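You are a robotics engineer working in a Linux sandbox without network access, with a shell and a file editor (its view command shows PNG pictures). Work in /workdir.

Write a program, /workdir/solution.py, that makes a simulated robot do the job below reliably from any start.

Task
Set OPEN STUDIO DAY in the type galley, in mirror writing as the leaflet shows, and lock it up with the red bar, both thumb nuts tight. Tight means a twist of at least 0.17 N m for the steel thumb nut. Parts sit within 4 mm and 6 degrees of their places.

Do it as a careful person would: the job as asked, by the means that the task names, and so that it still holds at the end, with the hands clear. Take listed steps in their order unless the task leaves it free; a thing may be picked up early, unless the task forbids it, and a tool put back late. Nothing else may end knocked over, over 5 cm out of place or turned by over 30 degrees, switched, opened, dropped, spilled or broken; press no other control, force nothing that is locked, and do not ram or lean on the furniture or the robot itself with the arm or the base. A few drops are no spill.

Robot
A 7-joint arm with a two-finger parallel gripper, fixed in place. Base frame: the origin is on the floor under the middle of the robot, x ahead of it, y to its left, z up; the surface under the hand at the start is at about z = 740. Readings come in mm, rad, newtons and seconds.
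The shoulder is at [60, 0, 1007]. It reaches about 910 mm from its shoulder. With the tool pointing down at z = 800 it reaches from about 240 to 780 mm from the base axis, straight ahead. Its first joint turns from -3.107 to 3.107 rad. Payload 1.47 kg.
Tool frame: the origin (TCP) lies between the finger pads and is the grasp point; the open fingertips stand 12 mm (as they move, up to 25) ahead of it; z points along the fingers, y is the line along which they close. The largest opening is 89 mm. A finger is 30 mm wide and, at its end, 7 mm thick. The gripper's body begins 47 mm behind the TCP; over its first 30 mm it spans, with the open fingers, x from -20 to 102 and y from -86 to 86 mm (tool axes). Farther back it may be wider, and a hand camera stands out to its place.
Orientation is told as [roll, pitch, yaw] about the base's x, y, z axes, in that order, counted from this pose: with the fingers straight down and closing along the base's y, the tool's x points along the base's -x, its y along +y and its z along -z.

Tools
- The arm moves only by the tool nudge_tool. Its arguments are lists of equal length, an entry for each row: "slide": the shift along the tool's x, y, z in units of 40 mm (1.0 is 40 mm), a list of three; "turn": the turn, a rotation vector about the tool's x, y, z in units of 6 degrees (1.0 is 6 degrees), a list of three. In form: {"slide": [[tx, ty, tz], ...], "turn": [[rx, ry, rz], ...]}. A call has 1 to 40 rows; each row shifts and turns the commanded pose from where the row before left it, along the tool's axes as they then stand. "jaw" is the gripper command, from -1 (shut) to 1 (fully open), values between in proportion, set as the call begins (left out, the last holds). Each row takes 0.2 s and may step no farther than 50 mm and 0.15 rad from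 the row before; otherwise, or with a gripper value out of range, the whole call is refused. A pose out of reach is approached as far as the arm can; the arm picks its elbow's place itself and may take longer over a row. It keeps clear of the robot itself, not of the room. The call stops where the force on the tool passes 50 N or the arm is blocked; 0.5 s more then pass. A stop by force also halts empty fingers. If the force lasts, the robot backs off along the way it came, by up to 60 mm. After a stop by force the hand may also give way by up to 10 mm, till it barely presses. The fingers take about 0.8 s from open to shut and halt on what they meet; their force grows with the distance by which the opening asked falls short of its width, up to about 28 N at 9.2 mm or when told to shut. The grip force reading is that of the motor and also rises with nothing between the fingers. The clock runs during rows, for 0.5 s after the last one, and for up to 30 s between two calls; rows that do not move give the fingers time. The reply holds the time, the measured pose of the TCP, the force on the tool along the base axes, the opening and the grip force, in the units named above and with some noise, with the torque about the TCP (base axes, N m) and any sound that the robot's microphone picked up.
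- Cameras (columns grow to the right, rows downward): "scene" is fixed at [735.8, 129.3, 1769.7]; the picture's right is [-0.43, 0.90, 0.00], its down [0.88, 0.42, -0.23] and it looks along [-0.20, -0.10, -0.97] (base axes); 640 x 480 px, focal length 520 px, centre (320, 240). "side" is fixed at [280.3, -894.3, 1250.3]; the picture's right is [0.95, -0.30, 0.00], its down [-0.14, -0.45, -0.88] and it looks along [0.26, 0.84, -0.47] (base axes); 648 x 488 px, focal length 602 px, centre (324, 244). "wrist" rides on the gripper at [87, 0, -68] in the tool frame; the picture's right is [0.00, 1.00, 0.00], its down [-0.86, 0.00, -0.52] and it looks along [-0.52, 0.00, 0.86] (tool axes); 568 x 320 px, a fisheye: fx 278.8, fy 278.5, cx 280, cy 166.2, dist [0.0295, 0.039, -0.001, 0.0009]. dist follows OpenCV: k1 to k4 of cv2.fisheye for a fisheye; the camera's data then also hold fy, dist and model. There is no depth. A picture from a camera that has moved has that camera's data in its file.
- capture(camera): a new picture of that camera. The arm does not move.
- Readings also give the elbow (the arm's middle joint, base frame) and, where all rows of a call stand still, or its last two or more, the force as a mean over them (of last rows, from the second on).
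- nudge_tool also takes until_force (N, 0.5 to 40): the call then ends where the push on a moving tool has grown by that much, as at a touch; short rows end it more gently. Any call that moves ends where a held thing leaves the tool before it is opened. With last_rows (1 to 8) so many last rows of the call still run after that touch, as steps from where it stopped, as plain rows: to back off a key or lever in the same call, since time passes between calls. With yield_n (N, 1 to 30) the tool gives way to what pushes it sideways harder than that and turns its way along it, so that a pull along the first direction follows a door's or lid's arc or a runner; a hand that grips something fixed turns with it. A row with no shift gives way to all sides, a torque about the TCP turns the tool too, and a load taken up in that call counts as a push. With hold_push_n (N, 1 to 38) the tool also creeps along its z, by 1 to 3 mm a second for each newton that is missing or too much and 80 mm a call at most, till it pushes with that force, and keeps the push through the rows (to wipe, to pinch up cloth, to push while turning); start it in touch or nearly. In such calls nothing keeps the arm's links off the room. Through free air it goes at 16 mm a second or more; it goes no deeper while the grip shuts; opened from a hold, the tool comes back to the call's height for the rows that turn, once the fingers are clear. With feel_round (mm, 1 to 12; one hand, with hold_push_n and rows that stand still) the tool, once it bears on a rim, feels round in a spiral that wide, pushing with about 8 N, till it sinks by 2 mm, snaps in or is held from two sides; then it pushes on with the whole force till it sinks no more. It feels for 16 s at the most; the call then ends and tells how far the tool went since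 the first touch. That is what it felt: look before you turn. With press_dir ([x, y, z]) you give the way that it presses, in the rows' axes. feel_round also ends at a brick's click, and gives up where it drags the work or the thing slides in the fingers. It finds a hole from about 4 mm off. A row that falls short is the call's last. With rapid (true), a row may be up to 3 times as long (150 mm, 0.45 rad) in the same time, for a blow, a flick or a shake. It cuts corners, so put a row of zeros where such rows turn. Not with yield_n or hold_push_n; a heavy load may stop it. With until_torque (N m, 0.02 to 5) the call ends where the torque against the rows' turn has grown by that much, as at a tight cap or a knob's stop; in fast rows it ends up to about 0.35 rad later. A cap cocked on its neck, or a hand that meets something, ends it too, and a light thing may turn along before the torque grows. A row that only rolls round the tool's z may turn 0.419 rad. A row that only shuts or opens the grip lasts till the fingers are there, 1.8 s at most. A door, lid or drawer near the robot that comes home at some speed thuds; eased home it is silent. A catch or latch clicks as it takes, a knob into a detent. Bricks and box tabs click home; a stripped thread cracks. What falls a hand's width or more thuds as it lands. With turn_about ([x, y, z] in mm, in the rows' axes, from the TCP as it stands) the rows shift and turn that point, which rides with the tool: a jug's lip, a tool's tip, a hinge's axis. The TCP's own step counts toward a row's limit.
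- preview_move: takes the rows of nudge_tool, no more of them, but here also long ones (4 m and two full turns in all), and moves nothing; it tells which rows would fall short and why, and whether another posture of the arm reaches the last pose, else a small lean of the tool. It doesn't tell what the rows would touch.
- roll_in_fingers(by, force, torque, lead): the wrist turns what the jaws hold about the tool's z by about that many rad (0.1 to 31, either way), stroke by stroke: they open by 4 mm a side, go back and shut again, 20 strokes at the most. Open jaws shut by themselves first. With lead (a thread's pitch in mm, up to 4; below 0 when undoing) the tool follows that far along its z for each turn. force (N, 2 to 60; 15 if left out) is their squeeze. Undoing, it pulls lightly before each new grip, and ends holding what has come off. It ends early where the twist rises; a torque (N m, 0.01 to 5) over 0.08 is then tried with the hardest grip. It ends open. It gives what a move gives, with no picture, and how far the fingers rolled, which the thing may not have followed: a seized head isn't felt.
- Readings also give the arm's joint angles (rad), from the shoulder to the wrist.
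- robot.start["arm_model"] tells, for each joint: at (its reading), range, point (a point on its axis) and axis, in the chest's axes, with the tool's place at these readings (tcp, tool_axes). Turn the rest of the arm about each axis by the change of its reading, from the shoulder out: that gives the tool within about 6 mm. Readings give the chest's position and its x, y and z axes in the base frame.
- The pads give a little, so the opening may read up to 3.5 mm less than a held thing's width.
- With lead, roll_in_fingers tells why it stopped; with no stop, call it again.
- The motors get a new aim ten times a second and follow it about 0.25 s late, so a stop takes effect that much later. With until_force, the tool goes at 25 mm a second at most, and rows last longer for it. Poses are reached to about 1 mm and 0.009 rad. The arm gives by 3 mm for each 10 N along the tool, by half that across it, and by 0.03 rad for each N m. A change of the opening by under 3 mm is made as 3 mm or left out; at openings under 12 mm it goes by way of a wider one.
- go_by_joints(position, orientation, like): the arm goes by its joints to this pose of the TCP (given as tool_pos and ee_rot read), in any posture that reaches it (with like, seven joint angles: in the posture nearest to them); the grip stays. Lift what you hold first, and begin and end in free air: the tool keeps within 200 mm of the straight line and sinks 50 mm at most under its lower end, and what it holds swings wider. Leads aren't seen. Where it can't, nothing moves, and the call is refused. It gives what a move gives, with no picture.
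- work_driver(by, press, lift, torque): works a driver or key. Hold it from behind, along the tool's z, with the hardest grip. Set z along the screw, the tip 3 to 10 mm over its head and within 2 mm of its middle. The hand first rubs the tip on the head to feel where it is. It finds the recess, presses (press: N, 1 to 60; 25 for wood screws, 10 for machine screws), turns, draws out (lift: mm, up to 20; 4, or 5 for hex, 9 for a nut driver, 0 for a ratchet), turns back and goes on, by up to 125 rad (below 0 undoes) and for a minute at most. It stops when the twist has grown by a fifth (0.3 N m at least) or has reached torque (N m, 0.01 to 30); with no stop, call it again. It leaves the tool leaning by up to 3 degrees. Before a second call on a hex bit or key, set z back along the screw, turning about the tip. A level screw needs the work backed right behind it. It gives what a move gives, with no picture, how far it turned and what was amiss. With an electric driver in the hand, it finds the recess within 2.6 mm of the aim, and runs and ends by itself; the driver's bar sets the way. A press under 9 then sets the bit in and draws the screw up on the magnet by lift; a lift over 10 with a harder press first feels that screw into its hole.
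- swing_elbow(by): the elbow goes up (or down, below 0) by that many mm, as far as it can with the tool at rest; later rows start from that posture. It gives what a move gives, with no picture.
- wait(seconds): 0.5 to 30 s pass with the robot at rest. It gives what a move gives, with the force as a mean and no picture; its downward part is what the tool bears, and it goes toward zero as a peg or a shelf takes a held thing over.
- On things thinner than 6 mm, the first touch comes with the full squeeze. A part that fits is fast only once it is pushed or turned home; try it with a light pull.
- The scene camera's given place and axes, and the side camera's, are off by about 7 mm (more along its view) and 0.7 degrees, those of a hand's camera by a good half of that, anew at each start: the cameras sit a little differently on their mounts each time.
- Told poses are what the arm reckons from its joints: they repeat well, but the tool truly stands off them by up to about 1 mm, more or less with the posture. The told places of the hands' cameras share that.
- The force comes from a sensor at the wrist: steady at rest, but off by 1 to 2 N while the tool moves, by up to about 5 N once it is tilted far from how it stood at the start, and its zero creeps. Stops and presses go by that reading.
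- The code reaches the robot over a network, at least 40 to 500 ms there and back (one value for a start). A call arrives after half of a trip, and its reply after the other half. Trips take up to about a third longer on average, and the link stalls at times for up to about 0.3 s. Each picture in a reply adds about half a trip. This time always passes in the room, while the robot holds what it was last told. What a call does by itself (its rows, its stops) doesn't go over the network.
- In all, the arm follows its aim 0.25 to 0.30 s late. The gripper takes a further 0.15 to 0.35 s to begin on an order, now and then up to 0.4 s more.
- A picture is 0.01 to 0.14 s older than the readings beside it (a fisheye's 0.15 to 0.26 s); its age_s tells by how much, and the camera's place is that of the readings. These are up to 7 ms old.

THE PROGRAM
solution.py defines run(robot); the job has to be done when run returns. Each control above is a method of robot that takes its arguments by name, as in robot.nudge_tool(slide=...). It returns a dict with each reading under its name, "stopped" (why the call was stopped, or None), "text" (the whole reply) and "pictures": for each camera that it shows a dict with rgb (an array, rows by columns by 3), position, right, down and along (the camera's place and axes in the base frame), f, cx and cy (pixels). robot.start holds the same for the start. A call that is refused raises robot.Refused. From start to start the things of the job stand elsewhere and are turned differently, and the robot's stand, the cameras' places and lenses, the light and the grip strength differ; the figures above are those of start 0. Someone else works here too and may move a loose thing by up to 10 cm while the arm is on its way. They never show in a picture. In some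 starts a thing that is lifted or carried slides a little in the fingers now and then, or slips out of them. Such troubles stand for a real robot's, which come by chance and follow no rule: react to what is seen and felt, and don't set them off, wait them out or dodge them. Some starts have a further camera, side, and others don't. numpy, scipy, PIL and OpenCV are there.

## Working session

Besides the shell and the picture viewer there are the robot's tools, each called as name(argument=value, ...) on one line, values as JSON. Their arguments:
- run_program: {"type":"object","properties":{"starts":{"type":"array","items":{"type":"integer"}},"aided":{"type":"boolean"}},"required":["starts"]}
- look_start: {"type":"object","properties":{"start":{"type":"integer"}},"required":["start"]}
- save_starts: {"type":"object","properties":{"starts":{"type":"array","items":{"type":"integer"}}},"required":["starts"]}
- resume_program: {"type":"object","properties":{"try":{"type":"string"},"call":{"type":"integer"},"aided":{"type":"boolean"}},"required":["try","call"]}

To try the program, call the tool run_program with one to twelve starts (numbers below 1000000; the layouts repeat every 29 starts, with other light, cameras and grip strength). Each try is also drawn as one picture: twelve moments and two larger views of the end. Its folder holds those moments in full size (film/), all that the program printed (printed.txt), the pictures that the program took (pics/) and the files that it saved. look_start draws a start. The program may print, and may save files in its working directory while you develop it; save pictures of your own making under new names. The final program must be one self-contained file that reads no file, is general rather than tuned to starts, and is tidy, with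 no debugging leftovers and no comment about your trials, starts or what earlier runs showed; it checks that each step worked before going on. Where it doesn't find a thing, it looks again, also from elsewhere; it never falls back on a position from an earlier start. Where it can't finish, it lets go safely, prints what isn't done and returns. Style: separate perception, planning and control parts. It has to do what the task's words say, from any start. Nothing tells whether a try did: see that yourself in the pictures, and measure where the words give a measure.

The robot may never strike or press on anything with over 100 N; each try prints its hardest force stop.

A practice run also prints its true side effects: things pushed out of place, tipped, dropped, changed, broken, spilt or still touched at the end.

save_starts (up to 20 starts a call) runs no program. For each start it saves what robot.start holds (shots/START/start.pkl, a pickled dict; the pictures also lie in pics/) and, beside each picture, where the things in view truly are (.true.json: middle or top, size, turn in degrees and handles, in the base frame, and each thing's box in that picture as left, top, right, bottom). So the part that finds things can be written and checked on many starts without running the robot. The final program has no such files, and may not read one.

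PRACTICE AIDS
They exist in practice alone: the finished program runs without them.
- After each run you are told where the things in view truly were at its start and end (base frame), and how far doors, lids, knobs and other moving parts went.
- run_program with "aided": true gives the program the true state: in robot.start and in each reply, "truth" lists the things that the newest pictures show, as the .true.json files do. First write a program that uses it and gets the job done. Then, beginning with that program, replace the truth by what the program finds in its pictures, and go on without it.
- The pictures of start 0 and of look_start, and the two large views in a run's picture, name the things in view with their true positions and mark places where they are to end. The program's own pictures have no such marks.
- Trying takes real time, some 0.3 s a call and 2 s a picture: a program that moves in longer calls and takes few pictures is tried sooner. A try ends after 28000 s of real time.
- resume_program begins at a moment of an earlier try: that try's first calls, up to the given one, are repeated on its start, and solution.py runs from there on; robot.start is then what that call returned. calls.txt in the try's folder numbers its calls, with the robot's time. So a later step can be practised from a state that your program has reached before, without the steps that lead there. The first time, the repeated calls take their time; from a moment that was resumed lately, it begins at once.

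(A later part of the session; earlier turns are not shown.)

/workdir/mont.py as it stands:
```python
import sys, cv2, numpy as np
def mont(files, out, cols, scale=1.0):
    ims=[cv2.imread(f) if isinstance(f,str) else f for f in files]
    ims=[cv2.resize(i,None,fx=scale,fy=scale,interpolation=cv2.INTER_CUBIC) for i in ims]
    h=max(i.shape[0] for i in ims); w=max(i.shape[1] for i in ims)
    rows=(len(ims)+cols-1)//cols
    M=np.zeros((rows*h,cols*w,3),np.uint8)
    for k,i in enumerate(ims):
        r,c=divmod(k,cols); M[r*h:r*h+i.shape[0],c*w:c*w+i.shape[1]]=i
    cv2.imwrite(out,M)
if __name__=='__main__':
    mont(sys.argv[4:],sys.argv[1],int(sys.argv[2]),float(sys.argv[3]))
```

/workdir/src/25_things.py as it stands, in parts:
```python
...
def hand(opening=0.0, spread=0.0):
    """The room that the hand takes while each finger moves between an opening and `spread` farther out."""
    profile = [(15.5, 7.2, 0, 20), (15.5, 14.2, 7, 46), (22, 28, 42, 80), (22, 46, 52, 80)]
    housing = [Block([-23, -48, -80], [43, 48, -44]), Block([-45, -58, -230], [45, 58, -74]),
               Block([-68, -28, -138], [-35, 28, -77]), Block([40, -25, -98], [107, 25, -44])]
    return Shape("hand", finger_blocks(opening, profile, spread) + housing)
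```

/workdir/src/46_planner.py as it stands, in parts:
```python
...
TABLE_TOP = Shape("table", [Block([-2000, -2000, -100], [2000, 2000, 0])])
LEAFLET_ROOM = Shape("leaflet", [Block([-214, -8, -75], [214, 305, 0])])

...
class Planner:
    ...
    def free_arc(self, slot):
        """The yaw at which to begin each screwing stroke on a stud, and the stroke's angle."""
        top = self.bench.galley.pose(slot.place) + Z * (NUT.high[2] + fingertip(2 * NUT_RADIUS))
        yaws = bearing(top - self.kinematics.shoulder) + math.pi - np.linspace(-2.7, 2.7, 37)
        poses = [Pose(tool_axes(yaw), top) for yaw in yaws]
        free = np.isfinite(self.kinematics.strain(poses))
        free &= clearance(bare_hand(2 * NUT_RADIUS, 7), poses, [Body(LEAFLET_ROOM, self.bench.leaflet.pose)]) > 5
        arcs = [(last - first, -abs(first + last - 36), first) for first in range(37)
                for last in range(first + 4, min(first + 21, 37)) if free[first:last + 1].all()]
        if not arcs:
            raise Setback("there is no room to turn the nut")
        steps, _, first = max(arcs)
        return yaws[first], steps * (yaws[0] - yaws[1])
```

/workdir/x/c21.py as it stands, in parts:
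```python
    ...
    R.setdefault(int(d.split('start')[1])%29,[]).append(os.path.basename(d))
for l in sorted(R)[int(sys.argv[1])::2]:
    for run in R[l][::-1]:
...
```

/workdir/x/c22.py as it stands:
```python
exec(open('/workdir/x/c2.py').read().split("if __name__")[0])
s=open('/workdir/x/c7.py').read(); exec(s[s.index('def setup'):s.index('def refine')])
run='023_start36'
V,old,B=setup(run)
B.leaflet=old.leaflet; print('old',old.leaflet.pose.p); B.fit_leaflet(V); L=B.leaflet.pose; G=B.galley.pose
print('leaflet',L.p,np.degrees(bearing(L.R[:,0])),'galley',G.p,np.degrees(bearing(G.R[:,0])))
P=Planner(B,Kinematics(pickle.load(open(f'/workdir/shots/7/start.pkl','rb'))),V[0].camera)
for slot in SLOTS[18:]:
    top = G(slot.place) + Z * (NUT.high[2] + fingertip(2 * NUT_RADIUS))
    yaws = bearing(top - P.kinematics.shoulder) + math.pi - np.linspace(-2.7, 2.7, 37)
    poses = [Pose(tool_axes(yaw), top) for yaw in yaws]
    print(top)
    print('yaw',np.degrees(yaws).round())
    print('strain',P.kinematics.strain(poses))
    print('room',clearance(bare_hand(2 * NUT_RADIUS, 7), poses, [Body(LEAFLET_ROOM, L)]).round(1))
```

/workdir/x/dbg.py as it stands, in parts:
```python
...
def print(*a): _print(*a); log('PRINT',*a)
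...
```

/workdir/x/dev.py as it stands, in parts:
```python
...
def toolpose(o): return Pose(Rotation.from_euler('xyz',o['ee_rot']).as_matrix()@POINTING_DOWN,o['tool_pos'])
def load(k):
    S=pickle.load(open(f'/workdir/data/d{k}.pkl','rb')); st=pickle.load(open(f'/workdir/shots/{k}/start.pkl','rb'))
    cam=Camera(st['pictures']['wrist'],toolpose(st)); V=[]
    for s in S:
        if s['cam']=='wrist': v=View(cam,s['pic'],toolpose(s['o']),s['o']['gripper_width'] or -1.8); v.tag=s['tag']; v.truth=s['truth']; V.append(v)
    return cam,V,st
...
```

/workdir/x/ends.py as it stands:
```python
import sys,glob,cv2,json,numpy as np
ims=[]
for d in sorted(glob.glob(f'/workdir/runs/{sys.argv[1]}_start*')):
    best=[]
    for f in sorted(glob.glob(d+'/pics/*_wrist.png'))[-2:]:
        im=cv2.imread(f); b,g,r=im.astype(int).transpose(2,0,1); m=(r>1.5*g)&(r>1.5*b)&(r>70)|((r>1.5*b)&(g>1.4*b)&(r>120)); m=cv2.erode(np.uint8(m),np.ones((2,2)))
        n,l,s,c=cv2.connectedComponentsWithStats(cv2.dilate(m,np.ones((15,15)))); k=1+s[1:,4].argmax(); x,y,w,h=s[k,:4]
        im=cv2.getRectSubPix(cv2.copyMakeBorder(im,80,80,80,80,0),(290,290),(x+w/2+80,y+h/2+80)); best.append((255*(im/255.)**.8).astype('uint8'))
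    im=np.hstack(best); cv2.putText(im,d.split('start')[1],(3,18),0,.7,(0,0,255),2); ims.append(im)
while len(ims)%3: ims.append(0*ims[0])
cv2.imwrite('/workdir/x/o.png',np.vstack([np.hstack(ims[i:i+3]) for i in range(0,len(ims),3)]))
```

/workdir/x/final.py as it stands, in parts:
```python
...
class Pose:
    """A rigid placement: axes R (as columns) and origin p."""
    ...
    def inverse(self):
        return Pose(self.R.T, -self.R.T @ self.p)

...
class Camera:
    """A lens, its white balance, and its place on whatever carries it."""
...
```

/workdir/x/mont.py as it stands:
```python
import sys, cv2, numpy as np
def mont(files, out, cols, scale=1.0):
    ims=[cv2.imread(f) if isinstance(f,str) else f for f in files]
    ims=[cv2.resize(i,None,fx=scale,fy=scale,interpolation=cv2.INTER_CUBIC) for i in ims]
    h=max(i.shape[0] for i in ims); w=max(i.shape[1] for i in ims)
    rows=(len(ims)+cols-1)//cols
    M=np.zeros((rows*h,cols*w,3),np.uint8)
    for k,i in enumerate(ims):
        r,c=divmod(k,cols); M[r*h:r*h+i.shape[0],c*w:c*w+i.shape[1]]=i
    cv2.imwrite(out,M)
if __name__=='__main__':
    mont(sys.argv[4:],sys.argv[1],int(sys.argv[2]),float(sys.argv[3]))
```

View /workdir/x/o.png

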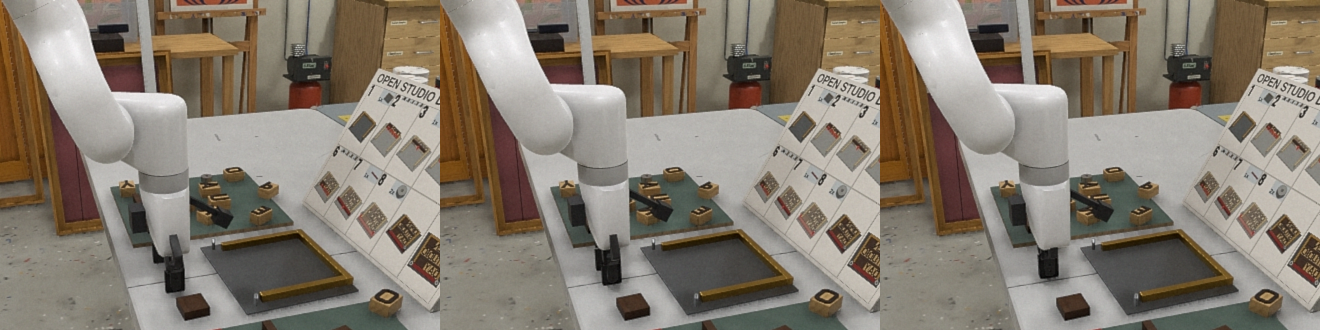

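```bash
cd /workdir && ls runs/006_start0/pics | tr '\n' ' '; sed -n '50,53p;75,78p;107,110p' runs/006_start0/calls.txt; python - <<'E'
import cv2,numpy as np
im=cv2.imread('runs/006_start0/pics/109_side.png')
cv2.imwrite('x/o.png',cv2.resize(im[140:300,200:360],None,fx=5,fy=5,interpolation=cv2.INTER_CUBIC))
E
tail -5 runs/006_start0/printed.txt
```

```text
000_scene.json 000_scene.png 000_side.json 000_side.png 000_wrist.json 000_wrist.png 047_wrist.json 047_wrist.png 052_side.json 052_side.png 053_wrist.json 053_wrist.png 057_wrist.json 057_wrist.png 064_wrist.json 064_wrist.png 072_wrist.json 072_wrist.png 077_side.json 077_side.png 078_wrist.json 078_wrist.png 081_wrist.json 081_wrist.png 089_wrist.json 089_wrist.png 096_wrist.json 096_wrist.png 104_wrist.json 104_wrist.png 109_side.json 109_side.png 110_wrist.json 110_wrist.png 50 63.5 s nudge_tool
51 64.8 s nudge_tool
52 66.2 s nudge_tool
53 66.5 s capture
75 98.6 s nudge_tool
76 100.0 s nudge_tool
77 101.3 s nudge_tool
78 102.7 s nudge_tool
joint angles: [-0.103, 0.063, -0.051, 2.522, 0.012, 0.555, -0.161]
elbow: [129.9, -10.1, 1296.1]
joints allow a turn about the tool's z of: [3.142, -2.793]
chest position: [0.1, -0.0, 1007.0]
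chest axes: [[1.0, 0.0, 0.0], [0.0, 1.0, 0.0], [0.0, 0.0, 1.0]]
```

```bash
cd /workdir && cat > x/c23.py <<'E'
exec(open('/workdir/x/dev.py').read())
import json
st=pickle.load(open(f'/workdir/shots/0/start.pkl','rb')); cam=Camera(st['pictures']['wrist'],toolpose(st))
ims=[]
for a_,b_ in (('052','053'),('077','078')):
    p=json.load(open(f'/workdir/runs/006_start0/pics/{a_}_side.json')); w=json.load(open(f'/workdir/runs/006_start0/pics/{b_}_wrist.json'))
    C=Pose(np.array([w['right'],w['down'],w['along']]).T,w['position']); T=C@cam.mount.inverse(); print(T.p)
    rgb=cv2.imread(f'/workdir/runs/006_start0/pics/{a_}_side.png')
    a=np.array(p['along'])
    def pr(P):
        q=np.array(P)-np.array(p['position']); z=q@a
        return np.stack([p['cx']+p['f']*(q@np.array(p['right']))/z,p['cy']+p['f']*(q@np.array(p['down']))/z],-1)
    c=pr(T([30,0,-50])); z=5; h=65
    im=cv2.resize(cv2.getRectSubPix(rgb,(2*h,2*h),(float(c[0]),float(c[1]))),None,fx=z,fy=z,interpolation=cv2.INTER_CUBIC)
    f=lambda P:np.int32((pr(T(np.array(P,float)))-c+h)*z)
    cv2.polylines(im,[f([[40,0,-98],[107,0,-98],[107,0,-44],[40,0,-44]])],True,(255,0,255),1)
    cv2.circle(im,tuple(f([87,0,-68])),3,(0,255,255),-1); cv2.circle(im,tuple(f([0,0,0])),3,(0,255,255),-1)
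    ims.append(im)
cv2.imwrite('/workdir/x/o.png',np.hstack(ims[:3]))
E
python x/c23.py
```

```text
[447.57 -60.45 752.46]
[447.24 -61.21 764.46]
```

View /workdir/x/o.png

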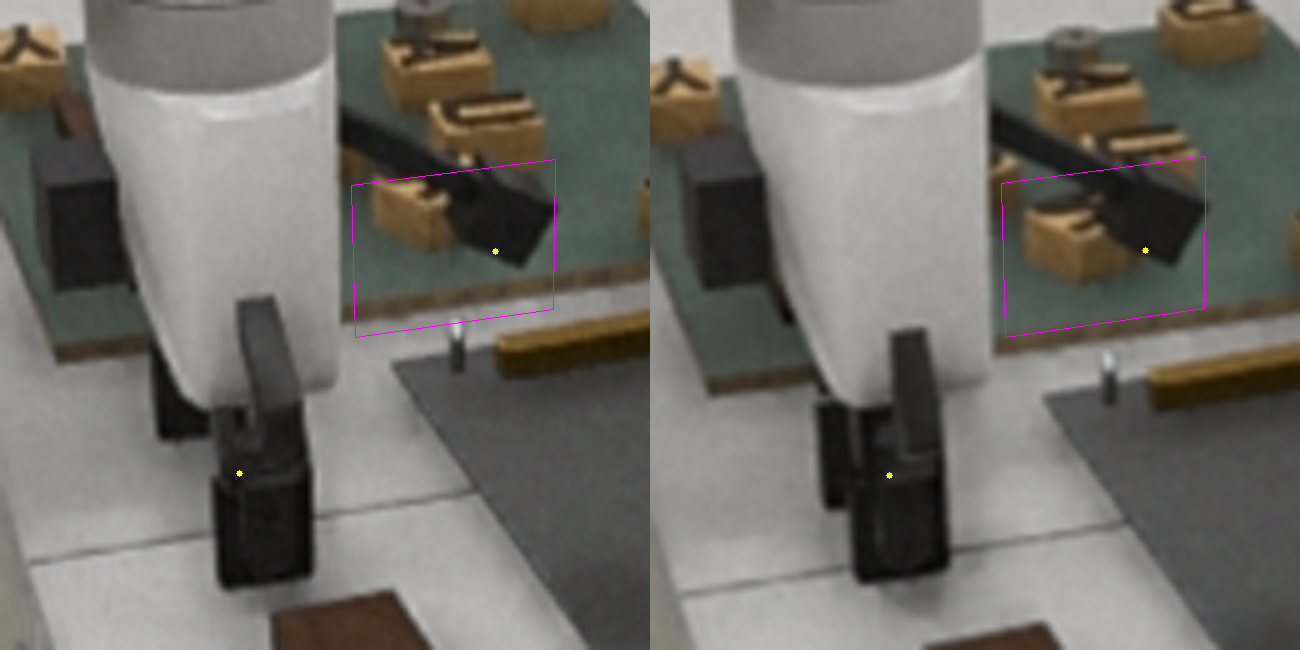

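```bash
cd /workdir && python - <<'E'
p='src/46_planner.py'; s=open(p).read()
s=s.replace('[214, 305, 0])])','[214, 305, 2])])')
open(p,'w').write(s)
p='src/25_things.py'; s=open(p).read()
assert '[107, 25, -44]' in s
s=s.replace('[107, 25, -44]','[107, 25, -56]')
open(p,'w').write(s)
E
grep -n "hand(" src/*.py | grep -v "bare_hand\|moving_hand"
(python x/c21.py 0 > x/c21_0.txt 2>&1 &) ; python x/c21.py 1 > x/c21_1.txt 2>&1; sleep 20; cat x/c21_0.txt x/c21_1.txt | grep -v '\[\]'; wc -l x/c21_?.txt; python x/c20.py | head -8; python x/c22.py | tail -1
```

```text
src/25_things.py:168:def hand(opening=0.0, spread=0.0):
src/42_clearance.py:56:    return [Body(hand(opening, spread), Pose())]
src/54_hand.py:98:    def look_in_hand(self):
src/54_hand.py:119:        if self.look_in_hand() and clearance(rig, [goal @ self.grip.hold], self.planner.obstacles([self.part]))[0] > 0:
src/54_hand.py:126:        self.look_in_hand()
src/54_hand.py:157:        name, view = self.part.name, self.look_in_hand()
src/54_hand.py:247:        if not self.look_in_hand() or self._askew():
7 gap 128 ['set11O:6', 'arc19:4']
 15 x/c21_0.txt
 14 x/c21_1.txt
 29 total
leaflet [783.31 -41.23 740.  ] galley [650.77 -62.09 746.53] O [452.14  18.89 752.03]
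790 (2.14, array([ 3.  ,  0.  , 25.71]), np.float64(6.5), [12.0])
785 (2.14, array([ 3.  ,  0.  , 25.71]), np.float64(6.5), [12.0])
782 (2.14, array([ 3.  ,  0.  , 25.71]), np.float64(6.5), [9.8])
779 (2.14, array([ 3.  ,  0.  , 25.71]), np.float64(6.5), [7.2])
776 (2.14, array([ 3.  ,  0.  , 25.71]), np.float64(6.5), [4.6])
773 (2.14, array([ 3.  ,  0.  , 25.71]), np.float64(6.5), [2.0])
[714.16 -63.8  758.03] 1.210121927832411
  11.8  12.   12.   12. ]
```

```bash
cd /workdir && sed -i 's/self.bench.leaflet.pose)\]) > 5/self.bench.leaflet.pose)]) > 2/' src/46_planner.py && grep -n "LEAFLET_ROOM" src/46_planner.py && sed 's/sorted(R)\[int(sys.argv\[1\])::2\]/[7,8]/' x/c21.py > x/c21b.py && python x/c21b.py && cat final.sh && bash final.sh && cp x/final.py x/final_v4.py && cp x/final.py solution.py && diff x/final_v3.py x/final_v4.py
```

```text
9:LEAFLET_ROOM = Shape("leaflet", [Block([-214, -8, -75], [214, 305, 2])])
42:                  bench.leaflet and Body(LEAFLET_ROOM, bench.leaflet.pose)]
339:        free &= clearance(bare_hand(2 * NUT_RADIUS, 7), poses, [Body(LEAFLET_ROOM, self.bench.leaflet.pose)]) > 2
7 gap 128 ['set11O:6', 'arc19:6']
8 gap 128 []
cd /workdir; cat src/*.py | grep -v '^ *log(' > x/final.py; python x/lint.py x/final.py
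unused local edges spacing
write-only attributes set()
2719 lines; over 120: 0 over 130: 0
480c480
<                Block([-68, -28, -138], [-35, 28, -77]), Block([40, -25, -98], [107, 25, -44])]
---
>                Block([-68, -28, -138], [-35, 28, -77]), Block([40, -25, -98], [107, 25, -56])]
1622c1622
< LEAFLET_ROOM = Shape("leaflet", [Block([-214, -8, -75], [214, 305, 5])])
---
> LEAFLET_ROOM = Shape("leaflet", [Block([-214, -8, -75], [214, 305, 2])])
1952c1952
<         free &= clearance(bare_hand(2 * NUT_RADIUS, 7), poses, [Body(LEAFLET_ROOM, self.bench.leaflet.pose)]) > 8
---
>         free &= clearance(bare_hand(2 * NUT_RADIUS, 7), poses, [Body(LEAFLET_ROOM, self.bench.leaflet.pose)]) > 2
```

run_program(starts=[326,327,321,323,325,329,330,332,334,336,337,355], aided=false)

```text
start 326: the program ran to its end; ended at 1578 s after 682 calls; force stops 0; side effects: none; picture: runs/042_start326/film.png
truly, at the start (base frame, mm): type galley middle [651.0, -62.0, 753.0], turned 176.0 degrees; wood letter o sort middle [718.0, 217.0, 761.0], turned 6.0 degrees; wood letter p sort middle [419.0, 362.0, 759.0], turned 60.0 degrees; wood letter e sort middle [667.0, 383.0, 761.0], turned 96.0 degrees; wood letter n sort middle [529.0, 156.0, 761.0], turned -106.0 degrees; narrow spacing quad middle [618.0, -232.0, 757.0], turned -87.0 degrees; wood reglet middle [468.0, 158.0, 757.0], turned -80.0 degrees; wood letter s sort middle [555.0, 284.0, 761.0], turned 76.0 degrees; wood letter t sort middle [674.0, 155.0, 761.0], turned 141.0 degrees; wood letter u sort middle [597.0, 164.0, 761.0], turned 94.0 degrees; wood letter d sort middle [481.0, 271.0, 761.0], turned 105.0 degrees; wood letter i sort middle [725.0, -419.0, 761.0], turned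 19.0 degrees; wood letter o sort middle [733.0, -221.0, 761.0], turned -25.0 degrees; wood reglet middle [517.0, -269.0, 757.0], turned 90.0 degrees; wood letter d sort middle [694.0, -293.0, 761.0], turned -87.0 degrees; wood letter a sort middle [618.0, 278.0, 761.0], turned -94.0 degrees
truly, at the end (base frame, mm): type galley middle [650.0, -63.0, 753.0], turned 176.0 degrees; wood letter o sort middle [582.0, -121.0, 758.0], turned -4.0 degrees; wood letter p sort middle [611.0, -123.0, 758.0], turned 176.0 degrees; wood letter e sort middle [637.0, -125.0, 758.0], turned 176.0 degrees; wood letter n sort middle [665.0, -127.0, 758.0], turned 176.0 degrees; narrow spacing quad middle [703.0, -129.0, 754.0], turned -4.0 degrees; wood reglet middle [648.0, -99.0, 754.0], turned 176.0 degrees; wood letter s sort middle [583.0, -68.0, 758.0], turned 176.0 degrees; wood letter t sort middle [610.0, -70.0, 758.0], turned 176.0 degrees; wood letter u sort middle [637.0, -72.0, 758.0], turned 176.0 degrees; wood letter d sort middle [667.0, -74.0, 758.0], turned 176.0 degrees; wood letter i sort middle [689.0, -75.0, 758.0], turned -4.0 degrees; wood letter o sort middle [712.0, -77.0, 758.0], turned 176.0 degrees; wood reglet middle [652.0, -46.0, 754.0], turned 176.0 degrees; wood letter d sort middle [588.0, -15.0, 758.0], turned 176.0 degrees; wood letter a sort middle [620.0, -18.0, 758.0], turned 176.0 degrees
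Setback: the D slipped out.
The forme is set and locked up.

start 327: the program ran to its end; ended at 1496 s after 720 calls; force stops 0; side effects: none; picture: runs/042_start327/film.png
truly, at the start (base frame, mm): type galley middle [643.0, -148.0, 753.0], turned -89.0 degrees; wood letter o sort middle [558.0, 109.0, 761.0], turned -129.0 degrees; wood letter p sort middle [707.0, 181.0, 761.0], turned 0.0 degrees; wood letter e sort middle [709.0, 134.0, 761.0], turned -96.0 degrees; wood letter n sort middle [449.0, 88.0, 761.0], turned 26.0 degrees; narrow spacing quad middle [618.0, -332.0, 757.0], turned -87.0 degrees; wood reglet middle [496.0, 47.0, 757.0], turned -93.0 degrees; wood letter s sort middle [622.0, 214.0, 761.0], turned -156.0 degrees; wood letter t sort middle [705.0, 26.0, 761.0], turned 17.0 degrees; wood letter u sort middle [623.0, 299.0, 759.0], turned -38.0 degrees; wood letter d sort middle [734.0, 268.0, 761.0], turned 148.0 degrees; wood letter i sort middle [703.0, -511.0, 761.0], turned 73.0 degrees; wood letter o sort middle [694.0, -325.0, 761.0], turned -93.0 degrees; wood reglet middle [545.0, -385.0, 757.0], turned -90.0 degrees; wood letter d sort middle [703.0, -412.0, 761.0], turned -71.0 degrees; wood letter a sort middle [417.0, 207.0, 758.0], turned -94.0 degrees
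truly, at the end (base frame, mm): type galley middle [643.0, -147.0, 753.0], turned -89.0 degrees; wood letter o sort middle [706.0, -211.0, 758.0], turned -89.0 degrees; wood letter p sort middle [706.0, -181.0, 758.0], turned -89.0 degrees; wood letter e sort middle [705.0, -155.0, 758.0], turned -89.0 degrees; wood letter n sort middle [705.0, -127.0, 758.0], turned 91.0 degrees; narrow spacing quad middle [705.0, -89.0, 754.0], turned -89.0 degrees; wood reglet middle [679.0, -147.0, 754.0], turned -89.0 degrees; wood letter s sort middle [653.0, -213.0, 758.0], turned 91.0 degrees; wood letter t sort middle [653.0, -186.0, 758.0], turned -89.0 degrees; wood letter u sort middle [653.0, -159.0, 758.0], turned -89.0 degrees; wood letter d sort middle [652.0, -130.0, 758.0], turned -89.0 degrees; wood letter i sort middle [652.0, -108.0, 758.0], turned 91.0 degrees; wood letter o sort middle [652.0, -85.0, 758.0], turned -89.0 degrees; wood reglet middle [626.0, -148.0, 754.0], turned -89.0 degrees; wood letter d sort middle [601.0, -213.0, 758.0], turned -89.0 degrees; wood letter a sort middle [600.0, -181.0, 758.0], turned -89.0 degrees
The forme is set and locked up.

start 321: the program ran to its end; ended at 1670 s after 685 calls; force stops 0; side effects: none; picture: runs/042_start321/film.png
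truly, at the start (base frame, mm): type galley middle [488.0, 209.0, 753.0], turned 46.0 degrees; wood letter o sort middle [371.0, 372.0, 761.0], turned 87.0 degrees; wood letter p sort middle [148.0, 417.0, 761.0], turned -101.0 degrees; wood letter e sort middle [462.0, 450.0, 761.0], turned 22.0 degrees; wood letter n sort middle [302.0, 394.0, 761.0], turned 121.0 degrees; narrow spacing quad middle [672.0, 132.0, 757.0], turned -42.0 degrees; wood reglet middle [252.0, 301.0, 757.0], turned -72.0 degrees; wood letter s sort middle [240.0, 506.0, 761.0], turned 45.0 degrees; wood letter t sort middle [404.0, 584.0, 757.0], turned -167.0 degrees; wood letter u sort middle [407.0, 474.0, 761.0], turned -29.0 degrees; wood letter d sort middle [333.0, 548.0, 761.0], turned 68.0 degrees; wood letter i sort middle [869.0, 178.0, 752.0], turned -104.0 degrees; wood letter o sort middle [695.0, 207.0, 761.0], turned -39.0 degrees; wood reglet middle [675.0, 11.0, 757.0], turned -42.0 degrees; wood letter d sort middle [745.0, 168.0, 761.0], turned 48.0 degrees; wood letter a sort middle [303.0, 617.0, 761.0], turned -101.0 degrees
truly, at the end (base frame, mm): type galley middle [486.0, 208.0, 753.0], turned 46.0 degrees; wood letter o sort middle [486.0, 298.0, 758.0], turned 46.0 degrees; wood letter p sort middle [466.0, 277.0, 758.0], turned 46.0 degrees; wood letter e sort middle [448.0, 258.0, 758.0], turned 46.0 degrees; wood letter n sort middle [428.0, 238.0, 758.0], turned 46.0 degrees; narrow spacing quad middle [402.0, 211.0, 754.0], turned 46.0 degrees; wood reglet middle [461.0, 234.0, 754.0], turned -134.0 degrees; wood letter s sort middle [525.0, 262.0, 758.0], turned 46.0 degrees; wood letter t sort middle [507.0, 243.0, 758.0], turned 46.0 degrees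; wood letter u sort middle [488.0, 224.0, 758.0], turned 46.0 degrees; wood letter d sort middle [467.0, 202.0, 758.0], turned 46.0 degrees; wood letter i sort middle [452.0, 187.0, 758.0], turned -134.0 degrees; wood letter o sort middle [436.0, 170.0, 758.0], turned 46.0 degrees; wood reglet middle [499.0, 197.0, 754.0], turned 46.0 degrees; wood letter d sort middle [563.0, 225.0, 758.0], turned 46.0 degrees; wood letter a sort middle [540.0, 202.0, 758.0], turned 46.0 degrees
Setback: the N slipped out.
Setback: the T is not where it was.
The forme is set and locked up.

start 323: the program ran to its end; ended at 1671 s after 651 calls; force stops 0; side effects: none; picture: runs/042_start323/film.png
truly, at the start (base frame, mm): type galley middle [564.0, 10.0, 753.0], turned -90.0 degrees; wood letter o sort middle [568.0, 192.0, 761.0], turned -90.0 degrees; wood letter p sort middle [691.0, 424.0, 759.0], turned -86.0 degrees; wood letter e sort middle [492.0, 260.0, 761.0], turned -90.0 degrees; wood letter n sort middle [492.0, 192.0, 761.0], turned -89.0 degrees; narrow spacing quad middle [565.0, -144.0, 757.0], turned 75.0 degrees; wood reglet middle [390.0, 147.0, 756.0], turned -67.0 degrees; wood letter s sort middle [610.0, 422.0, 761.0], turned -67.0 degrees; wood letter t sort middle [624.0, 244.0, 761.0], turned -135.0 degrees; wood letter u sort middle [627.0, 160.0, 761.0], turned 65.0 degrees; wood letter d sort middle [491.0, 314.0, 761.0], turned -113.0 degrees; wood letter i sort middle [641.0, -364.0, 761.0], turned 142.0 degrees; wood letter o sort middle [615.0, -241.0, 761.0], turned -65.0 degrees; wood reglet middle [384.0, -198.0, 757.0], turned 87.0 degrees; wood letter d sort middle [700.0, -247.0, 752.0], turned 180.0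 degrees; wood letter a sort middle [660.0, 327.0, 761.0], turned 4.0 degrees
truly, at the end (base frame, mm): type galley middle [565.0, 10.0, 753.0], turned -90.0 degrees; wood letter o sort middle [627.0, -54.0, 758.0], turned -90.0 degrees; wood letter p sort middle [627.0, -24.0, 758.0], turned -90.0 degrees; wood letter e sort middle [627.0, 1.0, 758.0], turned -90.0 degrees; wood letter n sort middle [627.0, 30.0, 758.0], turned -90.0 degrees; narrow spacing quad middle [627.0, 68.0, 754.0], turned 90.0 degrees; wood reglet middle [601.0, 10.0, 754.0], turned -90.0 degrees; wood letter s sort middle [574.0, -56.0, 758.0], turned -90.0 degrees; wood letter t sort middle [574.0, -29.0, 758.0], turned -90.0 degrees; wood letter u sort middle [574.0, -2.0, 758.0], turned -90.0 degrees; wood letter d sort middle [574.0, 28.0, 758.0], turned -90.0 degrees; wood letter i sort middle [574.0, 50.0, 758.0], turned -90.0 degrees; wood letter o sort middle [574.0, 73.0, 758.0], turned -90.0 degrees; wood reglet middle [548.0, 10.0, 754.0], turned 90.0 degrees; wood letter d sort middle [522.0, -55.0, 758.0], turned -90.0 degrees; wood letter a sort middle [522.0, -23.0, 758.0], turned -90.0 degrees
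Setback: the D slipped out.
Setback: the nut slipped out.
The forme is set and locked up.

start 325: the program ran to its end; ended at 1732 s after 693 calls; force stops 0; side effects: none; picture: runs/042_start325/film.png
truly, at the start (base frame, mm): type galley middle [610.0, -89.0, 753.0], turned -179.0 degrees; wood letter o sort middle [715.0, 85.0, 761.0], turned -114.0 degrees; wood letter p sort middle [697.0, 233.0, 761.0], turned -95.0 degrees; wood letter e sort middle [617.0, 132.0, 761.0], turned -44.0 degrees; wood letter n sort middle [543.0, 77.0, 761.0], turned 85.0 degrees; narrow spacing quad middle [614.0, -281.0, 757.0], turned -89.0 degrees; wood reglet middle [460.0, 152.0, 757.0], turned 62.0 degrees; wood letter s sort middle [576.0, 315.0, 761.0], turned -86.0 degrees; wood letter t sort middle [694.0, 165.0, 761.0], turned -95.0 degrees; wood letter u sort middle [700.0, 349.0, 758.0], turned 105.0 degrees; wood letter d sort middle [433.0, 309.0, 761.0], turned -140.0 degrees; wood letter i sort middle [771.0, -407.0, 752.0], turned -24.0 degrees; wood letter o sort middle [742.0, -287.0, 758.0], turned 145.0 degrees; wood reglet middle [547.0, -288.0, 757.0], turned -72.0 degrees; wood letter d sort middle [713.0, -363.0, 761.0], turned 43.0 degrees; wood letter a sort middle [638.0, 242.0, 761.0], turned -96.0 degrees
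truly, at the end (base frame, mm): type galley middle [610.0, -89.0, 753.0], turned -180.0 degrees; wood letter o sort middle [547.0, -152.0, 758.0], turned -180.0 degrees; wood letter p sort middle [576.0, -152.0, 758.0], turned -180.0 degrees; wood letter e sort middle [602.0, -152.0, 758.0], turned -180.0 degrees; wood letter n sort middle [630.0, -151.0, 758.0], turned 0.0 degrees; narrow spacing quad middle [668.0, -151.0, 754.0], turned 0.0 degrees; wood reglet middle [610.0, -125.0, 754.0], turned 0.0 degrees; wood letter s sort middle [544.0, -99.0, 758.0], turned -180.0 degrees; wood letter t sort middle [571.0, -99.0, 758.0], turned -180.0 degrees; wood letter u sort middle [598.0, -99.0, 758.0], turned -180.0 degrees; wood letter d sort middle [628.0, -99.0, 758.0], turned -180.0 degrees; wood letter i sort middle [650.0, -99.0, 758.0], turned 0.0 degrees; wood letter o sort middle [674.0, -98.0, 758.0], turned 0.0 degrees; wood reglet middle [611.0, -73.0, 754.0], turned 0.0 degrees; wood letter d sort middle [545.0, -46.0, 758.0], turned -180.0 degrees; wood letter a sort middle [577.0, -46.0, 758.0], turned -180.0 degrees
The forme is set and locked up.

start 329: the program ran to its end; ended at 1516 s after 695 calls; force stops 0; side effects: none; picture: runs/042_start329/film.png
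truly, at the start (base frame, mm): type galley middle [616.0, -87.0, 753.0], turned -93.0 degrees; wood letter o sort middle [699.0, 86.0, 761.0], turned 47.0 degrees; wood letter p sort middle [694.0, 228.0, 761.0], turned -93.0 degrees; wood letter e sort middle [542.0, 160.0, 761.0], turned -90.0 degrees; wood letter n sort middle [542.0, 92.0, 761.0], turned -89.0 degrees; narrow spacing quad middle [588.0, -278.0, 757.0], turned -101.0 degrees; wood reglet middle [427.0, 126.0, 757.0], turned -116.0 degrees; wood letter s sort middle [610.0, 316.0, 761.0], turned -123.0 degrees; wood letter t sort middle [728.0, 168.0, 761.0], turned -28.0 degrees; wood letter u sort middle [616.0, 93.0, 761.0], turned 50.0 degrees; wood letter d sort middle [712.0, 311.0, 761.0], turned 36.0 degrees; wood letter i sort middle [768.0, -387.0, 752.0], turned -97.0 degrees; wood letter o sort middle [705.0, -261.0, 761.0], turned 118.0 degrees; wood reglet middle [545.0, -335.0, 757.0], turned -90.0 degrees; wood letter d sort middle [680.0, -329.0, 761.0], turned -66.0 degrees; wood letter a sort middle [630.0, 227.0, 761.0], turned 155.0 degrees
truly, at the end (base frame, mm): type galley middle [616.0, -87.0, 753.0], turned -93.0 degrees; wood letter o sort middle [676.0, -153.0, 758.0], turned 87.0 degrees; wood letter p sort middle [677.0, -124.0, 758.0], turned -93.0 degrees; wood letter e sort middle [678.0, -98.0, 758.0], turned -93.0 degrees; wood letter n sort middle [679.0, -70.0, 758.0], turned -93.0 degrees; narrow spacing quad middle [681.0, -32.0, 754.0], turned 87.0 degrees; wood reglet middle [652.0, -89.0, 754.0], turned -93.0 degrees; wood letter s sort middle [623.0, -153.0, 758.0], turned -93.0 degrees; wood letter t sort middle [624.0, -126.0, 758.0], turned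 -93.0 degrees; wood letter u sort middle [625.0, -99.0, 758.0], turned -93.0 degrees; wood letter d sort middle [627.0, -70.0, 758.0], turned -93.0 degrees; wood letter i sort middle [628.0, -48.0, 758.0], turned 87.0 degrees; wood letter o sort middle [629.0, -25.0, 758.0], turned 87.0 degrees; wood reglet middle [600.0, -86.0, 754.0], turned -93.0 degrees; wood letter d sort middle [570.0, -150.0, 758.0], turned -93.0 degrees; wood letter a sort middle [572.0, -118.0, 758.0], turned -93.0 degrees
Setback: the I slipped out.
The forme is set and locked up.

start 330: the program ran to its end; ended at 1595 s after 752 calls; force stops 0; side effects: none; picture: runs/042_start330/film.png
truly, at the start (base frame, mm): type galley middle [568.0, -62.0, 753.0], turned -176.0 degrees; wood letter o sort middle [695.0, 115.0, 761.0], turned 78.0 degrees; wood letter p sort middle [514.0, 284.0, 761.0], turned -138.0 degrees; wood letter e sort middle [755.0, 147.0, 761.0], turned -173.0 degrees; wood letter n sort middle [583.0, 119.0, 761.0], turned 10.0 degrees; narrow spacing quad middle [673.0, -205.0, 757.0], turned -6.0 degrees; wood reglet middle [492.0, 165.0, 757.0], turned -79.0 degrees; wood letter s sort middle [637.0, 347.0, 761.0], turned -6.0 degrees; wood letter t sort middle [644.0, 167.0, 761.0], turned -174.0 degrees; wood letter u sort middle [570.0, 396.0, 757.0], turned 87.0 degrees; wood letter d sort middle [692.0, 363.0, 761.0], turned 126.0 degrees; wood letter i sort middle [764.0, -412.0, 761.0], turned 157.0 degrees; wood letter o sort middle [727.0, -217.0, 761.0], turned 4.0 degrees; wood reglet middle [589.0, -266.0, 757.0], turned 97.0 degrees; wood letter d sort middle [833.0, -304.0, 752.0], turned 60.0 degrees; wood letter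 a sort middle [668.0, 278.0, 761.0], turned -94.0 degrees
truly, at the end (base frame, mm): type galley middle [568.0, -62.0, 753.0], turned -176.0 degrees; wood letter o sort middle [508.0, -129.0, 758.0], turned 4.0 degrees; wood letter p sort middle [537.0, -127.0, 758.0], turned -176.0 degrees; wood letter e sort middle [563.0, -125.0, 758.0], turned -176.0 degrees; wood letter n sort middle [591.0, -124.0, 758.0], turned 4.0 degrees; narrow spacing quad middle [630.0, -121.0, 754.0], turned 4.0 degrees; wood reglet middle [571.0, -98.0, 754.0], turned -176.0 degrees; wood letter s sort middle [503.0, -76.0, 758.0], turned 4.0 degrees; wood letter t sort middle [529.0, -75.0, 758.0], turned -176.0 degrees; wood letter u sort middle [557.0, -73.0, 758.0], turned -176.0 degrees; wood letter d sort middle [586.0, -71.0, 758.0], turned -176.0 degrees; wood letter i sort middle [608.0, -70.0, 758.0], turned 4.0 degrees; wood letter o sort middle [631.0, -68.0, 758.0], turned 4.0 degrees; wood reglet middle [567.0, -46.0, 754.0], turned -176.0 degrees; wood letter d sort middle [500.0, -24.0, 758.0], turned -176.0 degrees; wood letter a sort middle [532.0, -22.0, 758.0], turned -176.0 degrees
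Setback: the nut slipped out.
The forme is set and locked up.

start 332: the program ran to its end; ended at 1352 s after 596 calls; force stops 0; side effects: none; picture: runs/042_start332/film.png
truly, at the start (base frame, mm): type galley middle [515.0, -90.0, 753.0], turned -90.0 degrees; wood letter o sort middle [640.0, 85.0, 761.0], turned -80.0 degrees; wood letter p sort middle [587.0, 232.0, 761.0], turned -88.0 degrees; wood letter e sort middle [325.0, 345.0, 752.0], turned -119.0 degrees; wood letter n sort middle [538.0, 96.0, 761.0], turned -53.0 degrees; narrow spacing quad middle [521.0, -242.0, 757.0], turned 20.0 degrees; wood reglet middle [345.0, 85.0, 757.0], turned -78.0 degrees; wood letter s sort middle [329.0, 262.0, 761.0], turned 62.0 degrees; wood letter t sort middle [613.0, 142.0, 761.0], turned -174.0 degrees; wood letter u sort middle [451.0, 120.0, 761.0], turned -162.0 degrees; wood letter d sort middle [606.0, 294.0, 761.0], turned 32.0 degrees; wood letter i sort middle [661.0, -427.0, 752.0], turned 100.0 degrees; wood letter o sort middle [639.0, -271.0, 758.0], turned 93.0 degrees; wood reglet middle [441.0, -339.0, 757.0], turned -88.0 degrees; wood letter d sort middle [570.0, -333.0, 761.0], turned 163.0 degrees; wood letter a sort middle [471.0, 250.0, 761.0], turned 20.0 degrees
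truly, at the end (base frame, mm): type galley middle [514.0, -90.0, 753.0], turned -90.0 degrees; wood letter o sort middle [577.0, -154.0, 758.0], turned -90.0 degrees; wood letter p sort middle [577.0, -124.0, 758.0], turned -90.0 degrees; wood letter e sort middle [577.0, -99.0, 758.0], turned -90.0 degrees; wood letter n sort middle [577.0, -70.0, 758.0], turned -90.0 degrees; narrow spacing quad middle [577.0, -32.0, 754.0], turned 90.0 degrees; wood reglet middle [551.0, -90.0, 754.0], turned -90.0 degrees; wood letter s sort middle [524.0, -156.0, 758.0], turned -90.0 degrees; wood letter t sort middle [524.0, -129.0, 758.0], turned -90.0 degrees; wood letter u sort middle [524.0, -102.0, 758.0], turned -90.0 degrees; wood letter d sort middle [524.0, -72.0, 758.0], turned -90.0 degrees; wood letter i sort middle [524.0, -50.0, 758.0], turned -90.0 degrees; wood letter o sort middle [524.0, -27.0, 758.0], turned -90.0 degrees; wood reglet middle [498.0, -90.0, 754.0], turned -90.0 degrees; wood letter d sort middle [472.0, -155.0, 758.0], turned -90.0 degrees; wood letter a sort middle [472.0, -123.0, 758.0], turned -90.0 degrees
The forme is set and locked up.

start 334: the program ran to its end; ended at 1370 s after 622 calls; force stops 0; side effects: none; picture: runs/042_start334/film.png
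truly, at the start (base frame, mm): type galley middle [591.0, 13.0, 753.0], turned -90.0 degrees; wood letter o sort middle [553.0, 204.0, 761.0], turned 145.0 degrees; wood letter p sort middle [635.0, 290.0, 761.0], turned -19.0 degrees; wood letter e sort middle [542.0, 260.0, 761.0], turned -90.0 degrees; wood letter n sort middle [423.0, 146.0, 758.0], turned -11.0 degrees; narrow spacing quad middle [618.0, -182.0, 757.0], turned -87.0 degrees; wood reglet middle [465.0, 265.0, 757.0], turned -90.0 degrees; wood letter s sort middle [495.0, 422.0, 761.0], turned 97.0 degrees; wood letter t sort middle [620.0, 211.0, 761.0], turned 140.0 degrees; wood letter u sort middle [687.0, 182.0, 761.0], turned -179.0 degrees; wood letter d sort middle [563.0, 379.0, 761.0], turned 91.0 degrees; wood letter i sort middle [749.0, -369.0, 757.0], turned 59.0 degrees; wood letter o sort middle [712.0, -140.0, 761.0], turned -115.0 degrees; wood reglet middle [569.0, -240.0, 757.0], turned -87.0 degrees; wood letter d sort middle [721.0, -258.0, 761.0], turned 73.0 degrees; wood letter a sort middle [663.0, 379.0, 761.0], turned 101.0 degrees
truly, at the end (base frame, mm): type galley middle [591.0, 13.0, 753.0], turned -90.0 degrees; wood letter o sort middle [653.0, -52.0, 758.0], turned -90.0 degrees; wood letter p sort middle [653.0, -23.0, 758.0], turned -90.0 degrees; wood letter e sort middle [653.0, 3.0, 758.0], turned -90.0 degrees; wood letter n sort middle [653.0, 31.0, 758.0], turned 90.0 degrees; narrow spacing quad middle [654.0, 69.0, 754.0], turned -90.0 degrees; wood reglet middle [627.0, 13.0, 754.0], turned -90.0 degrees; wood letter s sort middle [600.0, -54.0, 758.0], turned 90.0 degrees; wood letter t sort middle [600.0, -27.0, 758.0], turned -90.0 degrees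; wood letter u sort middle [601.0, 0.0, 758.0], turned -90.0 degrees; wood letter d sort middle [601.0, 30.0, 758.0], turned -90.0 degrees; wood letter i sort middle [601.0, 52.0, 758.0], turned -90.0 degrees; wood letter o sort middle [601.0, 75.0, 758.0], turned -90.0 degrees; wood reglet middle [574.0, 14.0, 754.0], turned -90.0 degrees; wood letter d sort middle [547.0, -52.0, 758.0], turned -90.0 degrees; wood letter a sort middle [548.0, -20.0, 758.0], turned -90.0 degrees
Setback: the Y slipped out.
Setback: the nut has tipped in the fingers.
The forme is set and locked up.

start 336: the program ran to its end; ended at 1440 s after 724 calls; force stops 0; side effects: none; picture: runs/042_start336/film.png
truly, at the start (base frame, mm): type galley middle [509.0, -132.0, 753.0], turned -6.0 degrees; wood letter o sort middle [446.0, 297.0, 757.0], turned 94.0 degrees; wood letter p sort middle [594.0, 178.0, 761.0], turned -93.0 degrees; wood letter e sort middle [426.0, 33.0, 761.0], turned 176.0 degrees; wood letter n sort middle [500.0, 54.0, 761.0], turned -70.0 degrees; narrow spacing quad middle [503.0, -329.0, 757.0], turned -3.0 degrees; wood reglet middle [311.0, 67.0, 748.0], turned 88.0 degrees; wood letter s sort middle [388.0, 237.0, 761.0], turned -142.0 degrees; wood letter t sort middle [634.0, 121.0, 761.0], turned 70.0 degrees; wood letter u sort middle [579.0, 34.0, 761.0], turned -113.0 degrees; wood letter d sort middle [607.0, 235.0, 761.0], turned 122.0 degrees; wood letter i sort middle [661.0, -465.0, 752.0], turned 21.0 degrees; wood letter o sort middle [624.0, -291.0, 761.0], turned -86.0 degrees; wood reglet middle [441.0, -346.0, 757.0], turned 80.0 degrees; wood letter d sort middle [594.0, -393.0, 761.0], turned -87.0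 degrees; wood letter a sort middle [518.0, 178.0, 761.0], turned -94.0 degrees
truly, at the end (base frame, mm): type galley middle [508.0, -131.0, 753.0], turned -6.0 degrees; wood letter o sort middle [578.0, -76.0, 758.0], turned -6.0 degrees; wood letter p sort middle [549.0, -73.0, 758.0], turned -6.0 degrees; wood letter e sort middle [524.0, -70.0, 758.0], turned -6.0 degrees; wood letter n sort middle [495.0, -67.0, 758.0], turned -6.0 degrees; narrow spacing quad middle [458.0, -63.0, 754.0], turned -6.0 degrees; wood reglet middle [512.0, -95.0, 754.0], turned 174.0 degrees; wood letter s sort middle [574.0, -129.0, 758.0], turned 173.0 degrees; wood letter t sort middle [548.0, -126.0, 758.0], turned -7.0 degrees; wood letter u sort middle [520.0, -123.0, 758.0], turned -7.0 degrees; wood letter d sort middle [491.0, -119.0, 758.0], turned -6.0 degrees; wood letter i sort middle [469.0, -117.0, 758.0], turned -7.0 degrees; wood letter o sort middle [446.0, -114.0, 758.0], turned -6.0 degrees; wood reglet middle [506.0, -148.0, 754.0], turned 174.0 degrees; wood letter d sort middle [568.0, -181.0, 758.0], turned -7.0 degrees; wood letter a sort middle [536.0, -178.0, 758.0], turned -7.0 degrees
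Setback: the D slipped out.
Setback: the red bar does not go over the studs.
The forme is set and locked up.

start 337: the program ran to its end; ended at 1282 s after 622 calls; force stops 0; side effects: none; picture: runs/042_start337/film.png
truly, at the start (base frame, mm): type galley middle [615.0, -90.0, 753.0], turned -90.0 degrees; wood letter o sort middle [608.0, 70.0, 761.0], turned -158.0 degrees; wood letter p sort middle [501.0, 320.0, 761.0], turned -151.0 degrees; wood letter e sort middle [600.0, 349.0, 757.0], turned -10.0 degrees; wood letter n sort middle [535.0, 73.0, 761.0], turned 70.0 degrees; narrow spacing quad middle [608.0, -253.0, 757.0], turned -124.0 degrees; wood reglet middle [465.0, 165.0, 757.0], turned -90.0 degrees; wood letter s sort middle [547.0, 230.0, 761.0], turned -30.0 degrees; wood letter t sort middle [634.0, 151.0, 761.0], turned -161.0 degrees; wood letter u sort middle [413.0, 247.0, 758.0], turned -136.0 degrees; wood letter d sort middle [648.0, 291.0, 761.0], turned -8.0 degrees; wood letter i sort middle [733.0, -411.0, 761.0], turned -166.0 degrees; wood letter o sort middle [734.0, -273.0, 761.0], turned 17.0 degrees; wood reglet middle [545.0, -335.0, 757.0], turned -90.0 degrees; wood letter d sort middle [694.0, -343.0, 761.0], turned -87.0 degrees; wood letter a sort middle [709.0, 291.0, 761.0], turned 157.0 degrees
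truly, at the end (base frame, mm): type galley middle [615.0, -90.0, 753.0], turned -90.0 degrees; wood letter o sort middle [677.0, -154.0, 758.0], turned -90.0 degrees; wood letter p sort middle [677.0, -125.0, 758.0], turned -90.0 degrees; wood letter e sort middle [677.0, -99.0, 758.0], turned -90.0 degrees; wood letter n sort middle [677.0, -71.0, 758.0], turned 90.0 degrees; narrow spacing quad middle [677.0, -33.0, 754.0], turned -90.0 degrees; wood reglet middle [651.0, -91.0, 754.0], turned -90.0 degrees; wood letter s sort middle [625.0, -156.0, 758.0], turned -90.0 degrees; wood letter t sort middle [624.0, -129.0, 758.0], turned -90.0 degrees; wood letter u sort middle [624.0, -102.0, 758.0], turned -90.0 degrees; wood letter d sort middle [624.0, -73.0, 758.0], turned -90.0 degrees; wood letter i sort middle [624.0, -51.0, 758.0], turned 90.0 degrees; wood letter o sort middle [624.0, -28.0, 758.0], turned 90.0 degrees; wood reglet middle [598.0, -90.0, 754.0], turned -90.0 degrees; wood letter d sort middle [572.0, -155.0, 758.0], turned -90.0 degrees; wood letter a sort middle [572.0, -123.0, 758.0], turned -90.0 degrees
Setback: the reglet slipped out.
The forme is set and locked up.

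start 355: the program ran to its end; ended at 1072 s after 563 calls; force stops 0; side effects: none; picture: runs/042_start355/film.png
truly, at the start (base frame, mm): type galley middle [651.0, -62.0, 753.0], turned 176.0 degrees; wood letter o sort middle [718.0, 217.0, 761.0], turned 6.0 degrees; wood letter p sort middle [419.0, 362.0, 759.0], turned 60.0 degrees; wood letter e sort middle [667.0, 383.0, 761.0], turned 96.0 degrees; wood letter n sort middle [529.0, 156.0, 761.0], turned -106.0 degrees; narrow spacing quad middle [618.0, -232.0, 757.0], turned -87.0 degrees; wood reglet middle [468.0, 158.0, 757.0], turned -80.0 degrees; wood letter s sort middle [555.0, 284.0, 761.0], turned 76.0 degrees; wood letter t sort middle [674.0, 155.0, 761.0], turned 141.0 degrees; wood letter u sort middle [597.0, 164.0, 761.0], turned 94.0 degrees; wood letter d sort middle [481.0, 271.0, 761.0], turned 105.0 degrees; wood letter i sort middle [725.0, -419.0, 761.0], turned 19.0 degrees; wood letter o sort middle [733.0, -221.0, 761.0], turned -25.0 degrees; wood reglet middle [517.0, -269.0, 757.0], turned 90.0 degrees; wood letter d sort middle [694.0, -293.0, 761.0], turned -87.0 degrees; wood letter a sort middle [618.0, 278.0, 761.0], turned -94.0 degrees
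truly, at the end (base frame, mm): type galley middle [651.0, -62.0, 753.0], turned 176.0 degrees; wood letter o sort middle [583.0, -106.0, 758.0], turned -4.0 degrees; wood letter p sort middle [614.0, -108.0, 758.0], turned 176.0 degrees; wood letter e sort middle [463.0, 8.0, 752.0], turned 0.0 degrees; wood letter n sort middle [529.0, 156.0, 761.0], turned -106.0 degrees; narrow spacing quad middle [618.0, -232.0, 757.0], turned -87.0 degrees; wood reglet middle [468.0, 158.0, 757.0], turned -80.0 degrees; wood letter s sort middle [555.0, 284.0, 761.0], turned 76.0 degrees; wood letter t sort middle [674.0, 155.0, 761.0], turned 141.0 degrees; wood letter u sort middle [597.0, 164.0, 761.0], turned 94.0 degrees; wood letter d sort middle [481.0, 271.0, 761.0], turned 105.0 degrees; wood letter i sort middle [725.0, -419.0, 761.0], turned 19.0 degrees; wood letter o sort middle [733.0, -221.0, 761.0], turned -25.0 degrees; wood reglet middle [517.0, -269.0, 757.0], turned 90.0 degrees; wood letter d sort middle [694.0, -293.0, 761.0], turned -87.0 degrees; wood letter a sort middle [618.0, 278.0, 761.0], turned -94.0 degrees
Not done: the E of line 1 is not set; the N of line 1 is not set; the narrow quad of line 1 is not set; the reglet of line 2 is not set; the S of line 3 is not set; the T of line 3 is not set; the U of line 3 is not set; the D of line 3 is not set; the I of line 3 is not set; the O of line 3 is not set; the reglet of line 4 is not set; the D of line 5 is not set; the A of line 5 is not set; the Y of line 5 is not set; the wide quad of line 5 is not set; the red bar of line 6 is not set; the nut of line 7 is not set; the nut of line 7 is not set; the O of line 1 is 14 mm off its place; the P of line 1 is 14 mm off its place.
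```

```bash
cd /workdir && python x/ends.py 042 && cat build.sh
```

```text
cd /workdir; cat src/*.py x/dbg.py $1 > solution.py; python -m pyflakes solution.py 2>/dev/null | head; python -c "import ast;ast.parse(open('solution.py').read())"
```

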